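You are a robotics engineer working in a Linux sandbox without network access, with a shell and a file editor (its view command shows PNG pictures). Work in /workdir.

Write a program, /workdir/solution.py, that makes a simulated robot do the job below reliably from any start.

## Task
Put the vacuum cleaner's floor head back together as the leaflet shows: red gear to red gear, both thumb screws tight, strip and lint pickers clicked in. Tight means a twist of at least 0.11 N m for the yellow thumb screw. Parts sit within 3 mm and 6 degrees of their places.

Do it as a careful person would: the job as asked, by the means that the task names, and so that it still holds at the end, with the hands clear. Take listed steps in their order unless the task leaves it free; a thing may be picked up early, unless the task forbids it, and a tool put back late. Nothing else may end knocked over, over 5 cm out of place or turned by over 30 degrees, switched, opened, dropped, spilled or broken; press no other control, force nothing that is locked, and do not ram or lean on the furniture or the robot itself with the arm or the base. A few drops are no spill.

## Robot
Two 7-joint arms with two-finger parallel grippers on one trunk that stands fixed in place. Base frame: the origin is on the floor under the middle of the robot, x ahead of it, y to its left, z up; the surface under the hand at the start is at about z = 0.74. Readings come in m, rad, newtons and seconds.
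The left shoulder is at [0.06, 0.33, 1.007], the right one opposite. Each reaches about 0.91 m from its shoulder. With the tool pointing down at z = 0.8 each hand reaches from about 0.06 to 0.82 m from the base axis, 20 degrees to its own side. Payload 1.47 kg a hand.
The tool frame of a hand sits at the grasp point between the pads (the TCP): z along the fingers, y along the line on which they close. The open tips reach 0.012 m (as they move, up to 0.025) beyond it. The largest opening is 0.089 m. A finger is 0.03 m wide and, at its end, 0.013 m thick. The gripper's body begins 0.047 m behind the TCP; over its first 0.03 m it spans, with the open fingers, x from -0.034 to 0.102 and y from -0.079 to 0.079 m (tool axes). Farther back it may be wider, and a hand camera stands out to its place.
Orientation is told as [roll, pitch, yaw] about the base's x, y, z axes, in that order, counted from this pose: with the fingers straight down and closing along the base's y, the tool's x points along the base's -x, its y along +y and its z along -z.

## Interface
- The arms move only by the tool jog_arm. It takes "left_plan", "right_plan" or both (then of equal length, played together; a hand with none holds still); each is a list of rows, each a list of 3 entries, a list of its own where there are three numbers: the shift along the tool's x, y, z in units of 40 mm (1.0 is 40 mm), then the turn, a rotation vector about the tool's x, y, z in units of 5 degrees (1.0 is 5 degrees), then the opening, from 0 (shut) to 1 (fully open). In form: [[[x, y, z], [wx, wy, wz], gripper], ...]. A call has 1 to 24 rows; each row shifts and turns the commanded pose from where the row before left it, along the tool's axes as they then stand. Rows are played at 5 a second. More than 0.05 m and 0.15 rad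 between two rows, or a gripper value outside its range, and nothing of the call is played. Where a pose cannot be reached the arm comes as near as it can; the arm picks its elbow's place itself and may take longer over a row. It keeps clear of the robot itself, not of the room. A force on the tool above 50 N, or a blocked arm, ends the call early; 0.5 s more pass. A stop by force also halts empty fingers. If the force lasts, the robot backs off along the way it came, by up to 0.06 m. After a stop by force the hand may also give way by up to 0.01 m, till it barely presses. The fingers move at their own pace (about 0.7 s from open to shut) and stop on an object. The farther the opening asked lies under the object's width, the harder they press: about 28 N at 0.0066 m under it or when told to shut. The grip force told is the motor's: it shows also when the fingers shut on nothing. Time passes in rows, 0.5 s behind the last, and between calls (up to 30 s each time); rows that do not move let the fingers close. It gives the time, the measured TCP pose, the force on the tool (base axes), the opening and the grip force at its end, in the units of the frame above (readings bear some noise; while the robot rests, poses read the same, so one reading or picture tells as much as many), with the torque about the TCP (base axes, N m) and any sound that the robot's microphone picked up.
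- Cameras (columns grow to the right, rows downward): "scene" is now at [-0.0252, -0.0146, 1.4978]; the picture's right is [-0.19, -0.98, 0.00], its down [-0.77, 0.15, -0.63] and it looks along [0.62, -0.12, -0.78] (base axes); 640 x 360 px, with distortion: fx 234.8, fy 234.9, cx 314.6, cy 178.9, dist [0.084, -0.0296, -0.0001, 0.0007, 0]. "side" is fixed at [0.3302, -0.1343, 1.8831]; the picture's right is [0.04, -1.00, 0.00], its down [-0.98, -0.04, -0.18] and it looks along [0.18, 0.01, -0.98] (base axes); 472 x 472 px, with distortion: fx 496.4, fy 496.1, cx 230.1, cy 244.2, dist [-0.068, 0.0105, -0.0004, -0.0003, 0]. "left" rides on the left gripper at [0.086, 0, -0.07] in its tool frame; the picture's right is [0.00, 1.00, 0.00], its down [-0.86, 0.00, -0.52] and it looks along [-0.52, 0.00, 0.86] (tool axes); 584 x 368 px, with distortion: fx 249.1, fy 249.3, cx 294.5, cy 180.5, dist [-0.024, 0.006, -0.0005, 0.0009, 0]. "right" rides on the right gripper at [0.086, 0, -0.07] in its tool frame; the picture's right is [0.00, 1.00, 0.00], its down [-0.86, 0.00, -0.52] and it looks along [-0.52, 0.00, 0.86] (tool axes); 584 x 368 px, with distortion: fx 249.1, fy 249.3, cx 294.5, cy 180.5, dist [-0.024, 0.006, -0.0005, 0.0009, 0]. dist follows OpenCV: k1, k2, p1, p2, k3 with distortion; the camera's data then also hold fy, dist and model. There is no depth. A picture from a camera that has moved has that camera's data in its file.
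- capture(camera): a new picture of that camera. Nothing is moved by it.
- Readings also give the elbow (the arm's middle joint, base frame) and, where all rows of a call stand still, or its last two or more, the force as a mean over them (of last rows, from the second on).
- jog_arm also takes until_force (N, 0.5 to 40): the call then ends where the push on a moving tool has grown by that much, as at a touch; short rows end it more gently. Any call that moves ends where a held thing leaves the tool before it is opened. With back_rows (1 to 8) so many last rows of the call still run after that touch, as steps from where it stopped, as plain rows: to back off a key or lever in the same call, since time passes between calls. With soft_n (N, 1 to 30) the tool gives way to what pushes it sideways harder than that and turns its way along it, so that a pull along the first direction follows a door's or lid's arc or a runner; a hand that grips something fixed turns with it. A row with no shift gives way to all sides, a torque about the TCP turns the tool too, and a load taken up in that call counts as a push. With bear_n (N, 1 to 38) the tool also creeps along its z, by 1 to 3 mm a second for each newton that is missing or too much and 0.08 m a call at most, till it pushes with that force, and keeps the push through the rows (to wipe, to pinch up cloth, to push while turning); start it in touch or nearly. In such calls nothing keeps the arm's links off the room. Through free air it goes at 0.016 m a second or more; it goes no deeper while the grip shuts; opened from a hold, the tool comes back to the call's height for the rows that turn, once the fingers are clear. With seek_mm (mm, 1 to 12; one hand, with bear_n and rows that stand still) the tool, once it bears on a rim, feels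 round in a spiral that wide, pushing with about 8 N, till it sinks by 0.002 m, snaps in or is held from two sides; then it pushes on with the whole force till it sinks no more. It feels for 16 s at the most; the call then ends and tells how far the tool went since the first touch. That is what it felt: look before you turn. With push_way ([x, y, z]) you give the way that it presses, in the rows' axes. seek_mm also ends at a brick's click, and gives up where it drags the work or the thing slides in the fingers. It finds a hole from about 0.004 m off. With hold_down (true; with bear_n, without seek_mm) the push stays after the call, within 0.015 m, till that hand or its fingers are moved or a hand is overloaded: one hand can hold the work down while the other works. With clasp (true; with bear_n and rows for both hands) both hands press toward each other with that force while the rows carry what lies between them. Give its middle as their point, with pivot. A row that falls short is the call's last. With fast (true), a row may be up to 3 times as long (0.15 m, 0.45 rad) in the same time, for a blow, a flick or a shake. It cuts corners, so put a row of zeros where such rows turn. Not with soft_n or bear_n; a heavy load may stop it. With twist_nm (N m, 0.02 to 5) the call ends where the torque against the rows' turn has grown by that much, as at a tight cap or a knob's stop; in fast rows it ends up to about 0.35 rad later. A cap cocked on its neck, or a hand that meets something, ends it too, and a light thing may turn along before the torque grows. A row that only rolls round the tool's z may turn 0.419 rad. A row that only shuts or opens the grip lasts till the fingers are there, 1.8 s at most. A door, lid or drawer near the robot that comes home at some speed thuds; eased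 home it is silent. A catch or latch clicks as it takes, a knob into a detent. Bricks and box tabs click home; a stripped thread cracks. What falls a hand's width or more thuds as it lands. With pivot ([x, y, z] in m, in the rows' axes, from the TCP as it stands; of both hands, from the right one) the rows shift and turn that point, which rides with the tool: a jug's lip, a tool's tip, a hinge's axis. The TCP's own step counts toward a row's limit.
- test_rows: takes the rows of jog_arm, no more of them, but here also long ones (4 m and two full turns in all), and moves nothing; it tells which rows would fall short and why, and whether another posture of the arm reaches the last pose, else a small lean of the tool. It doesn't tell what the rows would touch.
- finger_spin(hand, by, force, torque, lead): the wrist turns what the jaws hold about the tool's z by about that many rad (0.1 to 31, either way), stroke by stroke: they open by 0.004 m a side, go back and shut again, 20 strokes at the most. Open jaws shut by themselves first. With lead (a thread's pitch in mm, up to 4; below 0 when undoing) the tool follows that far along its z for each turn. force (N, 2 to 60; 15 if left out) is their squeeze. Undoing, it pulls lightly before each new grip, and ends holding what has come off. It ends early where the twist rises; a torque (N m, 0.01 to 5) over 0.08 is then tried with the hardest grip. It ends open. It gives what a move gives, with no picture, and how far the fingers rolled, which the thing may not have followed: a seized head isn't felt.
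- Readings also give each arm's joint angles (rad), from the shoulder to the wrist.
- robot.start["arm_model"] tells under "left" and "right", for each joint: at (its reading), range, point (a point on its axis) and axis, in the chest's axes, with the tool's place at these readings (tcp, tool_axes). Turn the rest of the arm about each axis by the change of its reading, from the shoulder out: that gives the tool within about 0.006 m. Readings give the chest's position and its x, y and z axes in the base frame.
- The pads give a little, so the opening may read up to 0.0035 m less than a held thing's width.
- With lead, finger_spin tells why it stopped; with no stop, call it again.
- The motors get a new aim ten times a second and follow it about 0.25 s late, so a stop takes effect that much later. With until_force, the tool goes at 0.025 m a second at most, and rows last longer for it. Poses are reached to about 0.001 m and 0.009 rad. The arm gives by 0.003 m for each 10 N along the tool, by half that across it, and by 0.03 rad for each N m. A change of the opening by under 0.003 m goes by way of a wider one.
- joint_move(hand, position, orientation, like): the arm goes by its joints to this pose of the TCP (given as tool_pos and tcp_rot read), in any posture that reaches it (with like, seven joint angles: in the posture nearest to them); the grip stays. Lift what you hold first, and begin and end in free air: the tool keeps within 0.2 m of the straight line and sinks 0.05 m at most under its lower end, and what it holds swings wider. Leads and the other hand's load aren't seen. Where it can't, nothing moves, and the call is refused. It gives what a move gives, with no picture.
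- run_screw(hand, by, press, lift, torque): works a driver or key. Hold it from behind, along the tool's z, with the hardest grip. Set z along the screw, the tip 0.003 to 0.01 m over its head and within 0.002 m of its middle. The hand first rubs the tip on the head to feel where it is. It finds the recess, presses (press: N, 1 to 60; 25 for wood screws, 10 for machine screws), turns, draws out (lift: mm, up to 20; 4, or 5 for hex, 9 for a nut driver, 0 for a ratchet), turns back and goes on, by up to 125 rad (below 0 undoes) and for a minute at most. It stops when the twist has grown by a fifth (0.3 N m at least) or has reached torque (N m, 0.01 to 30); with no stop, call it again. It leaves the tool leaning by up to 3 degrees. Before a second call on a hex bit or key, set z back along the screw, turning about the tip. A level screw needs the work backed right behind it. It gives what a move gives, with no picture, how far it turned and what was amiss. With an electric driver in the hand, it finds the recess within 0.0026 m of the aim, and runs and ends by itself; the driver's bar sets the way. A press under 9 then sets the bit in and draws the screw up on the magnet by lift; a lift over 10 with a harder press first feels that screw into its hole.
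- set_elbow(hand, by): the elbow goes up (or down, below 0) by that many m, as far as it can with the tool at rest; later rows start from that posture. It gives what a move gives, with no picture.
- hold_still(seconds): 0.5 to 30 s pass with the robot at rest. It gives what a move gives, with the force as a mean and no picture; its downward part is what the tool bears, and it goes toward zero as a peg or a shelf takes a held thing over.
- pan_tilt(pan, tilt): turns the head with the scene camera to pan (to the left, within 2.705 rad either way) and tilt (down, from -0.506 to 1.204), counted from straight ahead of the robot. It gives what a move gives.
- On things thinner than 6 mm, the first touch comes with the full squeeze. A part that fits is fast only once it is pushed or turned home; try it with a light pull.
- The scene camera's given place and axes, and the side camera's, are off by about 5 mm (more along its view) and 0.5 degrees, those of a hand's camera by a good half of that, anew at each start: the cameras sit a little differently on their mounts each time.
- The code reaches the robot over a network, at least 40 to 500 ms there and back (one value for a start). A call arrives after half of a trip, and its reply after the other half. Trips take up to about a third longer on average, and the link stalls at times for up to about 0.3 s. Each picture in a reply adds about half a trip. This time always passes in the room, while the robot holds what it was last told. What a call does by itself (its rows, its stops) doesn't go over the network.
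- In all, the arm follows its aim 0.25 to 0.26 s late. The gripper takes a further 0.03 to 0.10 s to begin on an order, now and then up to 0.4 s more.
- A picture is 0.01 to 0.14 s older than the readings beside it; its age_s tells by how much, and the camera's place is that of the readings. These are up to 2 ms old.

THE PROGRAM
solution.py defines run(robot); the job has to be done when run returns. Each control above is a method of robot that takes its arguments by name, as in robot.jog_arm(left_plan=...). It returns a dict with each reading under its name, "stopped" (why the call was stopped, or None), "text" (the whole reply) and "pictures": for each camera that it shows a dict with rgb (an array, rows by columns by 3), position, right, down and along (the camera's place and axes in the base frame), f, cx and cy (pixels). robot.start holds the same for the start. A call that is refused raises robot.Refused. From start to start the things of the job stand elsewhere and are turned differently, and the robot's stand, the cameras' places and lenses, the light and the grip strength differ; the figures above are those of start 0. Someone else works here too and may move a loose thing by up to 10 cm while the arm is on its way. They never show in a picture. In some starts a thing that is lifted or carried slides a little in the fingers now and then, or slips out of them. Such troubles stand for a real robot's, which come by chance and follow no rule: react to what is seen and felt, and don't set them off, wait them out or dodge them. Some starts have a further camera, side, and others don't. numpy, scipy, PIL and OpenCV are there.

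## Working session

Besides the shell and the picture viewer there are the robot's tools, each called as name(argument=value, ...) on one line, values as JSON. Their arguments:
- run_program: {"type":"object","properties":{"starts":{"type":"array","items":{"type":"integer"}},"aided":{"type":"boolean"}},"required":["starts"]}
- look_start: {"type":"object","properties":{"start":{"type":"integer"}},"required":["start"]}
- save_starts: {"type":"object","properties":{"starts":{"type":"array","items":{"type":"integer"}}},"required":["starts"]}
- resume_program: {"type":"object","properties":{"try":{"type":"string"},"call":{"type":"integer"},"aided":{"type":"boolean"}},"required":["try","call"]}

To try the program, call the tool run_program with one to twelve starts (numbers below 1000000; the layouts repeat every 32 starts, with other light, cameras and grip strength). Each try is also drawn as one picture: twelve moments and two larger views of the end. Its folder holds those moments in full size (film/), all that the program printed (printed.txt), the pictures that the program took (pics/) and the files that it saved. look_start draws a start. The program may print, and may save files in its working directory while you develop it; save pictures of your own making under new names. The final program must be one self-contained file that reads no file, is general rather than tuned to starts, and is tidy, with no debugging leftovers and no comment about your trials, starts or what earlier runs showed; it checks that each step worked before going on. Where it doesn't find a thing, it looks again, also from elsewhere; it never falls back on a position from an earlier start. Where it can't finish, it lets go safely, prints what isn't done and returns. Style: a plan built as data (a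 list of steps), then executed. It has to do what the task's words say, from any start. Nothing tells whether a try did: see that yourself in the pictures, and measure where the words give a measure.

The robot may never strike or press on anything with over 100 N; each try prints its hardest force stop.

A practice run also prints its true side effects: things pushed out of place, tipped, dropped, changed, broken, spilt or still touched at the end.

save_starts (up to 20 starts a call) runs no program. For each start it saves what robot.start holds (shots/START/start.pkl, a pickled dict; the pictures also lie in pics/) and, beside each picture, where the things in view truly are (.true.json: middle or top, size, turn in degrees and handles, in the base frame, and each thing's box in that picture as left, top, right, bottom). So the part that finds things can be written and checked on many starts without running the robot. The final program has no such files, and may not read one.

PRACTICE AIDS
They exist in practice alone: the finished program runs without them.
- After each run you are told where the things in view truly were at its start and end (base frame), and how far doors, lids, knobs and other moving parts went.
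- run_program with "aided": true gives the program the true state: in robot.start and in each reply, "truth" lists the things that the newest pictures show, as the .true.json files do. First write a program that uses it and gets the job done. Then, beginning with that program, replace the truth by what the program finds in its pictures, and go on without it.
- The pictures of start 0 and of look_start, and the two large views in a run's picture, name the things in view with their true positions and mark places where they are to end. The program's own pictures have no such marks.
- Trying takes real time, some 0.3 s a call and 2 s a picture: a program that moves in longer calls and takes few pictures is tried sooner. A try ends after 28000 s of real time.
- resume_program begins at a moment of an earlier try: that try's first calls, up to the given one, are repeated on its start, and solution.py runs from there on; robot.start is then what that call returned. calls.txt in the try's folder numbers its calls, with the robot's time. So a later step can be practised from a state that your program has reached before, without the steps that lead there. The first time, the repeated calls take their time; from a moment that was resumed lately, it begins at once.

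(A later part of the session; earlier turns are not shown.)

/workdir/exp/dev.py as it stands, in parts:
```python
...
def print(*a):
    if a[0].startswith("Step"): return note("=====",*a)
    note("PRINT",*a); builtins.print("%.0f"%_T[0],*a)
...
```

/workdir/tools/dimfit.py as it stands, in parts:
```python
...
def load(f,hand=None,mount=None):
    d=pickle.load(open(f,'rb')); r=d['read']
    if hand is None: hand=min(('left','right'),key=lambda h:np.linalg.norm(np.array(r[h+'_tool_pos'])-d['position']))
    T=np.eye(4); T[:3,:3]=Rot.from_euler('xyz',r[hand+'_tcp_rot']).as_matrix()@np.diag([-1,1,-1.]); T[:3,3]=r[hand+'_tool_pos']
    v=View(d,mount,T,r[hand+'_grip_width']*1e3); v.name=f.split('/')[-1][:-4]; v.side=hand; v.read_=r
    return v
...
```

```bash
cd /workdir && cat tools/v.py | head -40; python3 - <<'E'
import pickle,numpy as np
L=pickle.load(open('runs/032_start140/looks.pkl','rb'))
print(type(L),len(L))
for i in range(60,76):
    l=L[i]
    print(i,{k:(np.round(v,3).tolist() if hasattr(v,'shape') and v.size<20 else (type(v).__name__)) for k,v in l.items()} if isinstance(l,dict) else [np.round(np.array(x)[:3,3],3) if hasattr(x,'shape') and x.shape==(4,4) else (x if isinstance(x,(str,float,int)) else type(x).__name__) for x in l])
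E
```

```text
# v.py cols scale crop|- draw(0/1) run:idx,idx ...
exec(open('/workdir/tools/base.py').read())
cols,sc,crop,dr=int(sys.argv[1]),float(sys.argv[2]),sys.argv[3],int(sys.argv[4]); ims=[]
for a in sys.argv[5:]:
    n,ix=a.split(':'); n=n.replace('_','_start'); R=Run(n)
    for i in ix.split(','):
        v=R[int(i)]; ims.append(draw(v,v.items if dr else [],sc,None if crop=='-' else list(map(int,crop.split(',')))))
mont(ims,cols)
<class 'list'> 84
60 {'position': [0.645, -0.35, 1.001], 'right': [0.655, 0.756, 0.001], 'down': [0.731, -0.634, 0.254], 'along': [0.192, -0.166, -0.967], 'f': 'float', 'cx': 'float', 'cy': 'float', 'fy': 'float', 'dist': [-0.024, 0.006, -0.0, 0.001, 0.0], 'model': 'str', 'age_s': 'float', 'tcp': [[-0.726, 0.653, -0.214, 0.692], [0.627, 0.757, 0.184, -0.392], [0.282, -0.0, -0.959, 0.908], [0.0, 0.0, 0.0, 1.0]], 'joints': 'list', 'side': 'str', 'opening': 'float', 't': 'float', 'mount': [[1.0, -0.0, 0.002, 0.0], [0.0, 1.0, -0.005, -0.003], [-0.002, 0.005, 1.0, 0.005], [0.0, 0.0, 0.0, 1.0]], 'wood': [-0.08299999684095383, 0.33899998664855957, 0.057999998331069946], 'things': 'list', 'load': 'NoneType', 'truth': 'list'}
61 {'position': [0.644, 0.281, 1.004], 'right': [-0.562, 0.827, -0.0], 'down': [0.8, 0.543, 0.257], 'along': [0.213, 0.144, -0.966], 'f': 'float', 'cx': 'float', 'cy': 'float', 'fy': 'float', 'dist': [-0.024, 0.006, -0.0, 0.001, 0.0], 'model': 'str', 'age_s': 'float', 'tcp': [[-0.794, -0.563, -0.23, 0.697], [-0.54, 0.827, -0.159, 0.316], [0.279, -0.002, -0.96, 0.912], [0.0, 0.0, 0.0, 1.0]], 'joints': 'list', 'side': 'str', 'opening': 'float', 't': 'float', 'mount': [[1.0, -0.002, 0.001, 0.0], [0.002, 1.0, -0.003, 0.001], [-0.001, 0.003, 1.0, -0.006], [0.0, 0.0, 0.0, 1.0]], 'wood': [-0.10499999672174454, 0.27799999713897705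, 0.06300000101327896], 'things': 'list', 'load': 'NoneType', 'truth': 'list'}
62 {'position': [0.687, 0.22, 0.89], 'right': [-0.4, 0.916, 0.002], 'down': [0.794, 0.345, 0.501], 'along': [0.458, 0.202, -0.866], 'f': 'float', 'cx': 'float', 'cy': 'float', 'fy': 'float', 'dist': [-0.024, 0.006, -0.0, 0.001, 0.0], 'model': 'str', 'age_s': 'float', 'tcp': [[-0.916, -0.4, -0.017, 0.765], [-0.4, 0.916, -0.008, 0.254], [0.019, -0.0, -1.0, 0.818], [0.0, 0.0, 0.0, 1.0]], 'joints': 'list', 'side': 'str', 'opening': 'float', 't': 'float', 'mount': [[1.0, -0.002, 0.001, 0.0], [0.002, 1.0, -0.003, 0.001], [-0.001, 0.003, 1.0, -0.006], [0.0, 0.0, 0.0, 1.0]], 'wood': [-0.10499999672174454, 0.27799999713897705, 0.06300000101327896], 'things': 'list', 'load': 'NoneType', 'truth': 'list'}
63 {'position': [0.759, 0.328, 0.893], 'right': [0.998, 0.062, 0.003], 'down': [0.053, -0.882, 0.468], 'along': [0.031, -0.467, -0.884], 'f': 'float', 'cx': 'float', 'cy': 'float', 'fy': 'float', 'dist': [-0.024, 0.006, -0.0, 0.001, 0.0], 'model': 'str', 'age_s': 'float', 'tcp': [[-0.063, 0.998, -0.002, 0.765], [0.996, 0.063, 0.056, 0.244], [0.056, 0.002, -0.998, 0.817], [0.0, 0.0, 0.0, 1.0]], 'joints': 'list', 'side': 'str', 'opening': 'float', 't': 'float', 'mount': [[1.0, -0.002, 0.001, 0.0], [0.002, 1.0, -0.003, 0.001], [-0.001, 0.003, 1.0, -0.006], [0.0, 0.0, 0.0, 1.0]], 'wood': [-0.10499999672174454, 0.27799999713897705, 0.06300000101327896], 'things': 'list', 'load': 'NoneType', 'truth': 'list'}
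64 {'position': [0.746, 0.164, 0.883], 'right': [-0.959, 0.282, 0.004], 'down': [0.233, 0.786, 0.572], 'along': [0.159, 0.55, -0.82], 'f': 'float', 'cx': 'float', 'cy': 'float', 'fy': 'float', 'dist': [-0.024, 0.006, -0.0, 0.001, 0.0], 'model': 'str', 'age_s': 'float', 'tcp': [[-0.28, -0.96, 0.015, 0.772], [-0.958, 0.281, 0.064, 0.25], [-0.066, 0.004, -0.998, 0.818], [0.0, 0.0, 0.0, 1.0]], 'joints': 'list', 'side': 'str', 'opening': 'float', 't': 'float', 'mount': [[1.0, -0.002, 0.001, 0.0], [0.002, 1.0, -0.003, 0.001], [-0.001, 0.003, 1.0, -0.006], [0.0, 0.0, 0.0, 1.0]], 'wood': [-0.10499999672174454, 0.27799999713897705, 0.06300000101327896], 'things': 'list', 'load': 'NoneType', 'truth': 'list'}
65 {'position': [0.612, 0.395, 0.892], 'right': [-0.652, 0.758, 0.001], 'down': [0.655, 0.562, 0.505], 'along': [0.382, 0.33, -0.863], 'f': 'float', 'cx': 'float', 'cy': 'float', 'fy': 'float', 'dist': [-0.024, 0.006, -0.0, 0.001, 0.0], 'model': 'str', 'age_s': 'float', 'tcp': [[-0.757, -0.653, -0.011, 0.676], [-0.653, 0.757, -0.009, 0.45], [0.014, 0.0, -1.0, 0.82], [0.0, 0.0, 0.0, 1.0]], 'joints': 'list', 'side': 'str', 'opening': 'float', 't': 'float', 'mount': [[1.0, -0.002, 0.001, 0.0], [0.002, 1.0, -0.003, 0.001], [-0.001, 0.003, 1.0, -0.006], [0.0, 0.0, 0.0, 1.0]], 'wood': [-0.10499999672174454, 0.27799999713897705, 0.06300000101327896], 'things': 'list', 'load': 'NoneType', 'truth': 'list'}
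66 {'position': [0.718, 0.412, 0.902], 'right': [-0.63, -0.777, -0.003], 'down': [-0.721, 0.583, 0.375], 'along': [-0.29, 0.238, -0.927], 'f': 'float', 'cx': 'float', 'cy': 'float', 'fy': 'float', 'dist': [-0.024, 0.006, -0.0, 0.001, 0.0], 'model': 'str', 'age_s': 'float', 'tcp': [[0.767, -0.629, 0.125, 0.661], [-0.621, -0.777, -0.099, 0.458], [0.159, -0.002, -0.987, 0.818], [0.0, 0.0, 0.0, 1.0]], 'joints': 'list', 'side': 'str', 'opening': 'float', 't': 'float', 'mount': [[1.0, -0.002, 0.001, 0.0], [0.002, 1.0, -0.003, 0.001], [-0.001, 0.003, 1.0, -0.006], [0.0, 0.0, 0.0, 1.0]], 'wood': [-0.10499999672174454, 0.27799999713897705, 0.06300000101327896], 'things': 'list', 'load': 'NoneType', 'truth': 'list'}
67 {'position': [0.646, 0.52, 0.895], 'right': [0.934, 0.357, 0.002], 'down': [0.315, -0.825, 0.469], 'along': [0.169, -0.438, -0.883], 'f': 'float', 'cx': 'float', 'cy': 'float', 'fy': 'float', 'dist': [-0.024, 0.006, -0.0, 0.001, 0.0], 'model': 'str', 'age_s': 'float', 'tcp': [[-0.358, 0.934, -0.017, 0.676], [0.932, 0.359, 0.051, 0.443], [0.054, 0.002, -0.999, 0.82], [0.0, 0.0, 0.0, 1.0]], 'joints': 'list', 'side': 'str', 'opening': 'float', 't': 'float', 'mount': [[1.0, -0.002, 0.001, 0.0], [0.002, 1.0, -0.003, 0.001], [-0.001, 0.003, 1.0, -0.006], [0.0, 0.0, 0.0, 1.0]], 'wood': [-0.10499999672174454, 0.27799999713897705, 0.06300000101327896], 'things': 'list', 'load': 'NoneType', 'truth': 'list'}
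68 {'position': [0.332, -0.572, 1.001], 'right': [0.992, 0.123, -0.003], 'down': [0.12, -0.959, 0.255], 'along': [0.029, -0.254, -0.967], 'f': 'float', 'cx': 'float', 'cy': 'float', 'fy': 'float', 'dist': [-0.024, 0.006, -0.0, 0.001, 0.0], 'model': 'str', 'age_s': 'float', 'tcp': [[-0.118, 0.992, -0.037, 0.34], [0.952, 0.124, 0.279, -0.636], [0.281, -0.002, -0.96, 0.908], [0.0, 0.0, 0.0, 1.0]], 'joints': 'list', 'side': 'str', 'opening': 'float', 't': 'float', 'mount': [[1.0, -0.0, 0.002, 0.0], [0.0, 1.0, -0.005, -0.003], [-0.002, 0.005, 1.0, 0.005], [0.0, 0.0, 0.0, 1.0]], 'wood': [-0.08299999684095383, 0.33899998664855957, 0.057999998331069946], 'things': 'list', 'load': 'NoneType', 'truth': 'list'}
69 {'position': [0.514, -0.574, 1.003], 'right': [0.928, 0.374, -0.001], 'down': [0.361, -0.897, 0.256], 'along': [0.095, -0.237, -0.967], 'f': 'float', 'cx': 'float', 'cy': 'float', 'fy': 'float', 'dist': [-0.024, 0.006, -0.0, 0.001, 0.0], 'model': 'str', 'age_s': 'float', 'tcp': [[-0.359, 0.927, -0.105, 0.537], [0.89, 0.374, 0.26, -0.634], [0.28, -0.0, -0.96, 0.91], [0.0, 0.0, 0.0, 1.0]], 'joints': 'list', 'side': 'str', 'opening': 'float', 't': 'float', 'mount': [[1.0, -0.0, 0.002, 0.0], [0.0, 1.0, -0.005, -0.003], [-0.002, 0.005, 1.0, 0.005], [0.0, 0.0, 0.0, 1.0]], 'wood': [-0.08299999684095383, 0.33899998664855957, 0.057999998331069946], 'things': 'list', 'load': 'NoneType', 'truth': 'list'}
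70 {'position': [0.343, -0.78, 0.912], 'right': [-0.922, -0.387, 0.002], 'down': [-0.381, 0.908, 0.174], 'along': [-0.069, 0.16, -0.985], 'f': 'float', 'cx': 'float', 'cy': 'float', 'fy': 'float', 'dist': [-0.024, 0.006, -0.0, 0.001, 0.0], 'model': 'str', 'age_s': 'float', 'tcp': [[0.362, -0.922, 0.139, 0.321], [-0.859, -0.388, -0.334, -0.729], [0.362, 0.002, -0.932, 0.814], [0.0, 0.0, 0.0, 1.0]], 'joints': 'list', 'side': 'str', 'opening': 'float', 't': 'float', 'mount': [[1.0, -0.0, 0.002, 0.0], [0.0, 1.0, -0.005, -0.003], [-0.002, 0.005, 1.0, 0.005], [0.0, 0.0, 0.0, 1.0]], 'wood': [-0.08299999684095383, 0.33899998664855957, 0.057999998331069946], 'things': 'list', 'load': 'NoneType', 'truth': 'list'}
71 {'position': [0.609, -0.536, 1.003], 'right': [0.864, 0.503, 0.001], 'down': [0.486, -0.836, 0.255], 'along': [0.129, -0.22, -0.967], 'f': 'float', 'cx': 'float', 'cy': 'float', 'fy': 'float', 'dist': [-0.024, 0.006, -0.0, 0.001, 0.0], 'model': 'str', 'age_s': 'float', 'tcp': [[-0.484, 0.864, -0.14, 0.641], [0.829, 0.504, 0.244, -0.592], [0.281, 0.002, -0.96, 0.91], [0.0, 0.0, 0.0, 1.0]], 'joints': 'list', 'side': 'str', 'opening': 'float', 't': 'float', 'mount': [[1.0, -0.0, 0.002, 0.0], [0.0, 1.0, -0.005, -0.003], [-0.002, 0.005, 1.0, 0.005], [0.0, 0.0, 0.0, 1.0]], 'wood': [-0.08299999684095383, 0.33899998664855957, 0.057999998331069946], 'things': 'list', 'load': 'NoneType', 'truth': 'list'}
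72 {'position': [0.688, -0.434, 0.891], 'right': [0.686, 0.727, 0.0], 'down': [0.63, -0.594, 0.5], 'along': [0.364, -0.343, -0.866], 'f': 'float', 'cx': 'float', 'cy': 'float', 'fy': 'float', 'dist': [-0.024, 0.006, -0.0, 0.001, 0.0], 'model': 'str', 'age_s': 'float', 'tcp': [[-0.728, 0.685, -0.013, 0.749], [0.685, 0.728, 0.012, -0.492], [0.018, 0.0, -1.0, 0.818], [0.0, 0.0, 0.0, 1.0]], 'joints': 'list', 'side': 'str', 'opening': 'float', 't': 'float', 'mount': [[1.0, -0.0, 0.002, 0.0], [0.0, 1.0, -0.005, -0.003], [-0.002, 0.005, 1.0, 0.005], [0.0, 0.0, 0.0, 1.0]], 'wood': [-0.08299999684095383, 0.33899998664855957, 0.057999998331069946], 'things': 'list', 'load': 'NoneType', 'truth': 'list'}
73 {'position': [0.837, -0.459, 0.902], 'right': [0.604, -0.797, -0.005], 'down': [-0.738, -0.561, 0.376], 'along': [-0.302, -0.223, -0.927], 'f': 'float', 'cx': 'float', 'cy': 'float', 'fy': 'float', 'dist': [-0.024, 0.006, -0.0, 0.001, 0.0], 'model': 'str', 'age_s': 'float', 'tcp': [[0.786, 0.605, 0.124, 0.778], [0.597, -0.796, 0.099, -0.504], [0.158, -0.004, -0.987, 0.817], [0.0, 0.0, 0.0, 1.0]], 'joints': 'list', 'side': 'str', 'opening': 'float', 't': 'float', 'mount': [[1.0, -0.0, 0.002, 0.0], [0.0, 1.0, -0.005, -0.003], [-0.002, 0.005, 1.0, 0.005], [0.0, 0.0, 0.0, 1.0]], 'wood': [-0.08299999684095383, 0.33899998664855957, 0.057999998331069946], 'things': 'list', 'load': 'NoneType', 'truth': 'list'}
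74 {'position': [0.721, -0.558, 0.896], 'right': [-0.92, 0.392, -0.002], 'down': [0.346, 0.814, 0.466], 'along': [0.185, 0.428, -0.885], 'f': 'float', 'cx': 'float', 'cy': 'float', 'fy': 'float', 'dist': [-0.024, 0.006, -0.0, 0.001, 0.0], 'model': 'str', 'age_s': 'float', 'tcp': [[-0.389, -0.921, -0.02, 0.753], [-0.919, 0.39, -0.055, -0.484], [0.059, -0.003, -0.998, 0.82], [0.0, 0.0, 0.0, 1.0]], 'joints': 'list', 'side': 'str', 'opening': 'float', 't': 'float', 'mount': [[1.0, -0.0, 0.002, 0.0], [0.0, 1.0, -0.005, -0.003], [-0.002, 0.005, 1.0, 0.005], [0.0, 0.0, 0.0, 1.0]], 'wood': [-0.08299999684095383, 0.33899998664855957, 0.057999998331069946], 'things': 'list', 'load': 'NoneType', 'truth': 'list'}
75 {'position': [0.362, -0.072, 0.898], 'right': [-0.076, 0.997, 0.002], 'down': [0.865, 0.064, 0.498], 'along': [0.496, 0.04, -0.867], 'f': 'float', 'cx': 'float', 'cy': 'float', 'fy': 'float', 'dist': [-0.024, 0.006, -0.0, 0.001, 0.0], 'model': 'str', 'age_s': 'float', 'tcp': [[-0.997, -0.077, -0.023, 0.446], [-0.077, 0.997, 0.0, -0.066], [0.023, 0.002, -1.0, 0.824], [0.0, 0.0, 0.0, 1.0]], 'joints': 'list', 'side': 'str', 'opening': 'float', 't': 'float', 'mount': [[1.0, -0.0, 0.002, 0.0], [0.0, 1.0, -0.005, -0.003], [-0.002, 0.005, 1.0, 0.005], [0.0, 0.0, 0.0, 1.0]], 'wood': [-0.08299999684095383, 0.33899998664855957, 0.057999998331069946], 'things': 'list', 'load': 'NoneType', 'truth': 'list'}
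```

View /workdir/runs/032_start140/film.png

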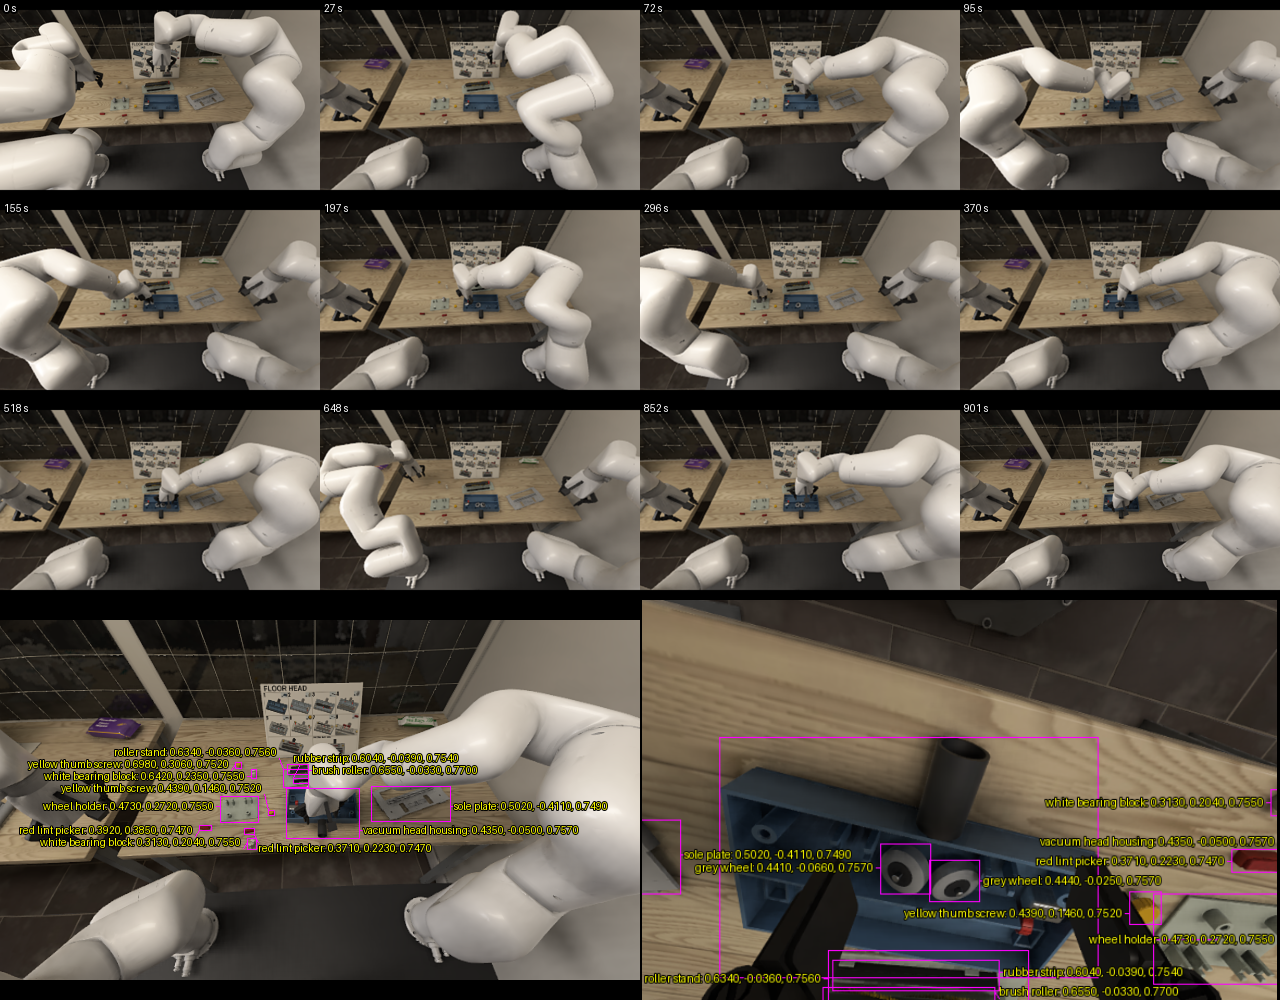

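```bash
cd /workdir && ls shots | tr '\n' ' '; ls shots/0 shots/0/pics; python3 - <<'E'
import json,glob,numpy as np
lo=[];
for s in range(32):
    T={}
    for f in glob.glob(f'shots/{s}/pics/*.true.json'):
        d=json.load(open(f))
        d=d if isinstance(d,list) else d.get('things',d)
        for t in d:
            T[json.dumps(t.get('middle',t.get('top')))+t['name']]=t
    if s==0: print(list(T.values())[0])
    P=np.array([t.get('middle',t.get('top')) for t in T.values()])
    names=[t['name'] for t in T.values()]
    print(s,'y %.2f (%s) .. %.2f  x %.2f .. %.2f'%(P[:,1].min(),names[P[:,1].argmin()],P[:,1].max(),P[:,0].min(),P[:,0].max()))
E
grep -n "WORK_AREA" src/*.py | head -3
```

```text
0 1 10 11 12 13 14 15 16 17 18 19 2 20 21 22 23 24 25 26 27 28 29 3 30 31 4 5 6 7 8 9 shots/0:
pics
start.pkl

shots/0/pics:
000_left.json
000_left.png
000_left.true.json
000_right.json
000_right.png
000_right.true.json
000_scene.json
000_scene.png
000_scene.true.json
000_side.json
000_side.png
000_side.true.json
{'name': 'vacuum head housing', 'centre': [0.542, -0.121, 0.757], 'size': [0.27, 0.204, 0.034], 'yaw': -85.0, 'tilt': 0, 'foot_top_z': [0.74, 0.774], 'box': [-2, 101, 205, 231]}
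src/f_find.py:5:WORK_AREA = (np.array([0.55, -0.1, 0.0]), np.array([0.45, 0.75]))   # middle and half sizes
src/h_bench.py:295:        return self.last_seen.get(kind.name, WORK_AREA[0]) * (1, 1, 0) + self.table * UP
src/i_work.py:426:        if not bench.spot(kind, bench.overview, WORK_AREA):Traceback (most recent call last):
  File "<stdin>", line 13, in <module>
IndexError: too many indices for array: array is 1-dimensional, but 2 were indexed
```

```bash
cd /workdir && python3 - <<'E'
import json,glob,numpy as np
for s in range(32):
    T={}
    for f in glob.glob(f'shots/{s}/pics/*.true.json'):
        d=json.load(open(f))
        d=d if isinstance(d,list) else d.get('things',d)
        for t in d:
            T[json.dumps(t['centre'])+t['name']]=t
    P=np.array([t['centre'] for t in T.values()])
    names=[t['name'] for t in T.values()]
    H=[t for t in T.values() if 'housing' in t['name']]
    print(s,len(P),'y %.2f (%s) .. %.2f  x %.2f .. %.2f'%(P[:,1].min(),names[P[:,1].argmin()],P[:,1].max(),P[:,0].min(),P[:,0].max()), H[0]['centre'] if H else '')
E
python3 - <<'E'
from PIL import Image
import os
ims=[Image.open(f'/workdir/shots/{s}/pics/000_scene.png').resize((320,180)) for s in range(32)]
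M=Image.new('RGB',(320*4,180*8))
for i,im in enumerate(ims): M.paste(im,(320*(i%4),180*(i//4)))
M.save('/workdir/view/rooms.png')
E
sed -n 1,120p src/c_parts.py | grep -n "def hand_shape" -A25
```

```text
0 15 y -0.52 (sole plate) .. 0.27  x 0.44 .. 0.96 [0.542, -0.121, 0.757]
1 15 y -0.49 (sole plate) .. 0.27  x 0.23 .. 0.73 [0.359, -0.16, 0.757]
2 14 y -0.52 (sole plate) .. 0.28  x 0.49 .. 0.77 [0.556, -0.15, 0.757]
3 14 y -0.53 (sole plate) .. 0.24  x 0.41 .. 0.78 [0.516, -0.2, 0.757]
4 14 y -0.58 (sole plate) .. 0.04  x 0.39 .. 0.80 [0.5, -0.246, 0.757]
5 13 y -0.50 (sole plate) .. 0.26  x 0.46 .. 0.77 [0.533, -0.177, 0.757]
6 14 y -0.53 (sole plate) .. 0.17  x 0.47 .. 0.71 [0.49, -0.209, 0.757]
7 14 y -0.45 (sole plate) .. 0.32  x 0.32 .. 0.73 [0.459, -0.116, 0.757]
8 15 y -0.46 (sole plate) .. 0.21  x 0.46 .. 0.92 [0.553, -0.149, 0.757]
9 14 y -0.56 (sole plate) .. 0.21  x 0.35 .. 0.66 [0.456, -0.237, 0.757]
10 13 y -0.53 (sole plate) .. 0.23  x 0.38 .. 0.72 [0.489, -0.247, 0.757]
11 13 y -0.53 (sole plate) .. 0.19  x 0.51 .. 0.81 [0.549, -0.191, 0.757]
12 14 y -0.41 (sole plate) .. 0.39  x 0.31 .. 0.70 [0.435, -0.05, 0.757]
13 13 y -0.52 (sole plate) .. 0.20  x 0.46 .. 0.83 [0.54, -0.195, 0.757]
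14 14 y -0.48 (sole plate) .. 0.30  x 0.43 .. 0.76 [0.571, -0.115, 0.757]
15 15 y -0.54 (sole plate) .. 0.19  x 0.32 .. 0.83 [0.462, -0.179, 0.757]
16 14 y -0.53 (sole plate) .. 0.28  x 0.44 .. 0.71 [0.49, -0.122, 0.757]
17 14 y -0.45 (sole plate) .. 0.32  x 0.43 .. 0.72 [0.488, -0.108, 0.757]
18 12 y -0.41 (sole plate) .. 0.21  x 0.50 .. 0.81 [0.597, -0.153, 0.757]
19 15 y -0.58 (sole plate) .. 0.15  x 0.32 .. 0.84 [0.455, -0.247, 0.757]
20 14 y -0.45 (sole plate) .. 0.24  x 0.46 .. 0.74 [0.522, -0.125, 0.757]
21 13 y -0.47 (sole plate) .. 0.25  x 0.46 .. 0.81 [0.555, -0.15, 0.757]
22 14 y -0.51 (sole plate) .. 0.27  x 0.42 .. 0.84 [0.519, -0.136, 0.757]
23 14 y -0.47 (sole plate) .. 0.30  x 0.43 .. 0.74 [0.476, -0.088, 0.757]
24 14 y -0.38 (sole plate) .. 0.31  x 0.39 .. 0.70 [0.489, -0.052, 0.757]
25 14 y -0.42 (sole plate) .. 0.33  x 0.41 .. 0.76 [0.562, -0.068, 0.757]
26 14 y -0.45 (sole plate) .. 0.30  x 0.44 .. 0.77 [0.555, -0.1, 0.757]
27 14 y -0.41 (sole plate) .. 0.27  x 0.44 .. 0.84 [0.56, -0.071, 0.757]
28 13 y -0.47 (sole plate) .. 0.28  x 0.48 .. 0.77 [0.543, -0.168, 0.757]
29 14 y -0.49 (sole plate) .. 0.30  x 0.46 .. 0.76 [0.569, -0.153, 0.757]
30 14 y -0.54 (sole plate) .. 0.20  x 0.33 .. 0.67 [0.46, -0.203, 0.757]
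31 14 y -0.43 (sole plate) .. 0.34  x 0.41 .. 0.72 [0.492, -0.115, 0.757]
```

View /workdir/view/rooms.png

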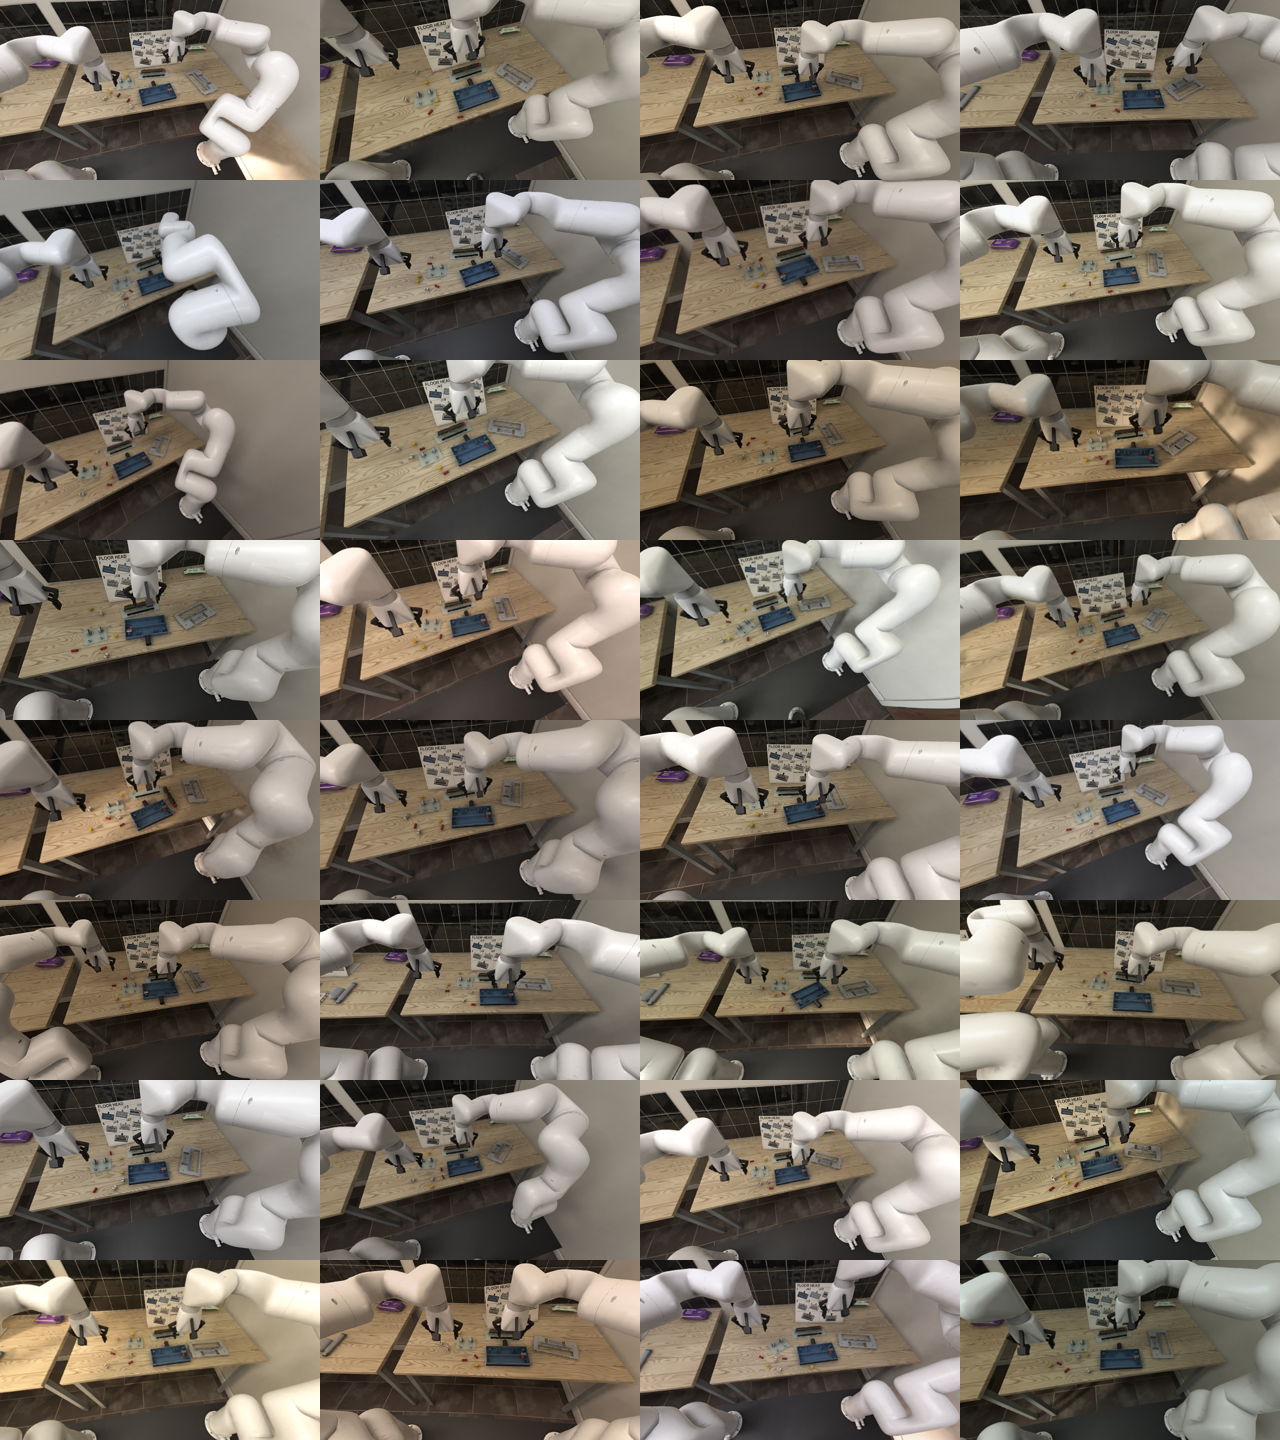

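```bash
cd /workdir && cat exp/e13.py exp/dev.py | head -150; cat tools/sub.py; sed -n 1,46p src/g_plan.py; sed -n 86,163p src/g_plan.py
```

```text
CAP[0]=900
_RNG=[None]; _N=[0]
_insert=insert
def insert(bench,arm,seat,seating):
    if _RNG[0] is None: _RNG[0]=np.random.default_rng(int(arm.robot.start['left_tool_pos'][0]*1e5))
    rng=_RNG[0]
    if _N[0]<3 and arm.load.width==14.5:
        _N[0]+=1
        H=bench.housing.pose
        carry(bench,arm,H@seat,3)
        d=np.array([np.sign(seat[0,3])*rng.choice((-24,24,30,45)),rng.uniform(-24,-8),-18])*MM
        arm.move(moved(arm.aim,H[:3,:3]@d)@shift(z=25)@turn(x=rng.uniform(-12,12))@shift(z=-25))
        arm.grip(36); note('LETGO',show(inverse(H)@arm.pose@arm.load.held))
        arm.move(raised(arm.aim,30)); arm.grip(0); has_load(bench,arm)
        raise Trouble('let go in practice')
    return _insert(bench,arm,seat,seating)
def run(robot):
    bench=Bench(robot); dev_start(bench)
    if not carry_out(bench,survey,[]): return
    title,action,figures=PLAN[3]
    note('=====',title)
    print('all done' if carry_out(bench,action,figures) else 'Not done')

import pickle,sys,builtins
CAP=[3600]
_LOG=open('log.txt','w'); _T=[0.0]; _LOOKS=[]; _LAST=[None]; _R=[None]
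def note(*a): _LOG.write('%6.1f '%_T[0]+' '.join(map(str,a))+'\n'); _LOG.flush()
def print(*a):
    if a[0].startswith("Step"): return note("=====",*a)
    note("PRINT",*a); builtins.print("%.0f"%_T[0],*a)
def _f(v): return '['+' '.join('%.1f'%x for x in v)+']'
def show(T): return _f(T[:3,3]*1e3)+_f(np.degrees(turn_of(T)))
def delta(A,B,world=0):
    if world: return _f((A[:3,3]-B[:3,3])*1e3)+_f(np.degrees(turn_of(A@inverse(B))))
    return show(shift(z=-20)@A@inverse(B)@shift(z=20))
def st(a,tag='',g=None):
    r=a.reply
    note('  ',tag,delta(a.pose,g,1) if g is not None else show(a.pose),'F',_f(a.force),'w %.1f'%a.opening,[l[:150] for l in r['text'].split('\n') if l and not l.startswith(('t:','left','right','chest','head pan','stopped in row'))] or '', 'STOP' if r['stopped'] else '')
class Spy:
    def __init__(s,r): s.__dict__['r']=r
    def __getattr__(s,k):
        f=getattr(s.r,k)
        if k in('start','Refused'): return f
        def g(**a):
            if _T[0]>CAP[0]: CAP[0]=1e9; raise Stuck('dev time cap')
            r=f(**a); _T[0]=r.get('t',_T[0]) or _T[0]
            if k=='capture': _LAST[0]=r
            if k=='test_rows' and 'would fall short' in r['text']: note('test_rows',r['text'][:260].replace('\n',' | '))
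            for l in r['text'].split('\n'):
                if l.startswith('heard'): note('   ',l)
            return r
        return g
_init=Arm.__init__
def _dev_init(self,robot,*a,**k): _init(self,Spy(robot),*a,**k)
Arm.__init__=_dev_init
_look=Arm.look
def _dev_look(self):
    v=_look(self); d={k:x for k,x in _LAST[0]['pictures'][self.side].items() if k!='rgb'}
    b=_R[0]
    d.update(tcp=self.pose,joints=self.reading('joint angles'),side=self.side,opening=self.opening+(3 if self.load else 0),t=_T[0],mount=self.lens.mount,wood=self.lens.wood,things=[(t.kind.name,t.pose,t.base and t.base.kind.name) for t in b.things],load=self.load and (self.load.kind.name,self.load.held,self.load.seen),truth=_LAST[0].get('truth'))
    note('look #%d'%len(_LOOKS),self.side,'j',' '.join('%.0f'%x for x in np.degrees(self.reading('joint angles')))); _LOOKS.append(d); pickle.dump(_LOOKS,open('looks.pkl','wb'))
    return v
Arm.look=_dev_look
def dev_start(b): _R[0]=b
def check_truth(b): pass
def dev_end(b): note('END',[(t.kind.name,show(t.pose)) for t in b.things if t.kind is HOUSING])
def sub(p,a,b):
    p='/workdir/'+p; s=open(p).read(); assert s.count(a)==1,(p,s.count(a),a); open(p,'w').write(s.replace(a,b))
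def between(p,start,end,b):
    p='/workdir/'+p; s=open(p).read(); assert s.count(start)==1,(p,s.count(start),start); i=s.index(start); j=s.index(end,i+1) if end else len(s); open(p,'w').write(s[:i]+b+s[j:])


# ------------------------------------------------------------------ choosing hand and grasp

Grasp = namedtuple('Grasp', 'tool width cost rock')   # tool: its pose in the part's frame
Hold = namedtuple('Hold', 'tool gap cost')            # gap: the opening to come with, or the height to let go at
Move = namedtuple('Move', 'cost arm thing grasp hold place')
LEANS = (0, 10, -10, 20, -20, 30, -30, 40)
MOST_LEAN = 50.5
FALLEN = 15.0   # degrees from upright
ROOM = ((0, 14, 4), (0.3, 14, 1.2), (1, 8, 1.2), (2.5, 6, 0.6))   # cost, spare opening, margin round the hand


def grasps(anchor, width, inset, yaws=(0, 180), leans=LEANS, slides=(0,), cost=0.0):
    """Grasps whose pads cover the anchor, inset mm from their tips, slid and leant along the pads."""
    return [Grasp(shift(*anchor) @ turn(z=yaw) @ turn(y=lean) @ shift(slide, 0, tip_reach(width) - inset) @ TOOL_DOWN,
                  width, cost + abs(lean) / 10 + abs(slide) / 8, np.eye(4))
            for yaw in yaws for lean in leans for slide in slides]


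def off_centre(distance, y, z, width, inset, cost=0.0):
    """Grasps of a long part from which the camera sees its nearer end."""
    return [grasp for side, yaw in ((-1, 0), (1, 180))
            for grasp in grasps((side * distance, y, z), width, inset, [yaw], LEANS[:5], cost=cost)]


def rocked(some, change, cost):
    """The grasps made by a hand that is off to either side by this change; its pads bring the part to themselves."""
    return [grasp._replace(cost=grasp.cost + cost, rock=rock) for grasp in some for rock in (change, inverse(change))]


def all_round(heights, width, axis, insets, cost=4.0):
    """Grasps from every side that close along one of a part's axes."""
    onto = {'x': turn(z=90), 'y': np.eye(4), 'z': turn(x=90)}[axis]
    return [grasp._replace(tool=shift(z=height) @ onto @ grasp.tool,
                           cost=cost + (insets[0] - inset) / 2 + abs(slide) / 5)
            for height, inset, slide in itertools.product(heights, insets, (0, 5, -5, 10, -10))
            for grasp in grasps((0, 0, 0), width, inset, [0], range(-170, 181, 10), [slide])]


def clear_of(kind, some):
    """Those of the grasps whose shut fingers touch the part only where they hold it."""
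    return [grasp for grasp in some
            if not touches(hand_shape(round(grasp.width + 3)), grasp.tool, [(kind.shape, UPRIGHT)], 0.8)]



def lean_of(tool):
    return np.degrees(np.arccos(np.clip(-tool[2, 2], -1, 1)))


def hand_fits(tool, opening, table, others, margin):
    hand = hand_shape(round(opening))
    return hand.lowest(tool) > table + 1.5 * MM and not touches(hand, tool, others, margin)


def reachable(arm, alikes, where, tool):
    """The like tool poses in a part's frame that the arm reaches, with their costs, cheapest first."""
    found = []
    for alike in alikes:
        goal = where @ alike @ tool
        lean = lean_of(goal)
        if lean <= MOST_LEAN:
            spare = -max(arm.overreach(goal), arm.overreach(raised(goal, 25))) / MM
            wrist = np.linalg.norm((backed(goal, WRIST_BEHIND / MM)[:3, 3] - arm.shoulder)[:2]) / MM
            if spare > 3 and wrist > 180 and not any(agree(goal, bad, 15, 8) for bad in arm.shunned):
                found.append((lean / 10 + max(25 - spare, 0) / 8 + max(340 - wrist, 0) / 40
                              + arm.wrist_spins(goal)[0][0] / 400, alike @ tool))
    return sorted(found, key=lambda pair: pair[0])[:24]


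def hold_to_take(thing, width, choices, table, others):
    """The best Hold among the choices that takes the thing, or None."""
    best = None
    for cost, tool in choices:
        goal = thing.pose @ tool
        for extra, spare, margin in ROOM:
            if ((best is None or cost + extra < best.cost) and hand_fits(goal, width + spare, table, others, margin)
                    and hand_fits(goal, width + 1, table, others, 0)
                    and not touches(hand_shape(round(width + spare)), goal, [thing.body], 0)):
                best = Hold(tool, width + spare, cost + extra)
    return best


def hold_to_place(place, width, choices, let_go, table, others, margin=1.0):
    """The best Hold among the choices that brings a part to within let_go mm of a place, or None."""
    best = None
    for cost, tool in choices:
        for stop in np.linspace(0, let_go, 3 if let_go else 1):
            if (best is None or cost + stop / 8 < best.cost) and hand_fits(
                    raised(place @ tool, stop), width + 2, table, others, margin):
                best = Hold(tool, stop, cost + stop / 8)
    return best


def best_move(arms, thing, places, let_go, table, others):
    """The cheapest Move that brings the thing in one go to one of the places (costs and Things), or None."""
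    kind, best = thing.kind, Move(np.inf, *[None] * 5)
    further = GRASPS_IF_FALLEN.get(kind.name, []) if tilt_of(kind, thing.pose) > FALLEN else []
    for grasp, arm in itertools.product(sorted(GRASPS[kind.name] + further, key=lambda g: g.cost), arms):
        if best.cost < grasp.cost:
            break
        starts = reachable(arm, kind.alike, thing.pose, grasp.rock @ grasp.tool)
        taking = functools.lru_cache(lambda: hold_to_take(thing, grasp.width, starts, table, others))
        for extra, place in places if starts else ():
            ends = reachable(arm, kind.alike, place.pose, grasp.tool)
            if not ends or best.cost < extra + grasp.cost + starts[0][0] + ends[0][0]:
                continue
            if not taking():
                break
            putting = hold_to_place(place.pose, grasp.width, ends, let_go, table, others)
            if putting and extra + grasp.cost + taking().cost + putting.cost < best.cost:
                best = Move(extra + grasp.cost + taking().cost + putting.cost, arm, thing, grasp, taking(), place)
    return best if best.arm else None


def best_finger(arms, point, travel, table, others):
    """The hand and tool pose whose shut tips rest on a point (a level pose) and can travel on from there, or None."""
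    options = [(tip.cost + cost + gap(arm.aim, point)[0] / 300, arm, point @ tool)
               for tip in FINGER_TIPS for arm in arms for cost, tool in reachable(arm, ANY_YAW, point, tip.tool)]
    for _, arm, goal in sorted(options, key=lambda option: option[0]):
        if all(hand_fits(moved(goal, share * travel), 0, table, others, 1.5) for share in (0, 0.5, 1)):
            return arm, goal
    return None
```

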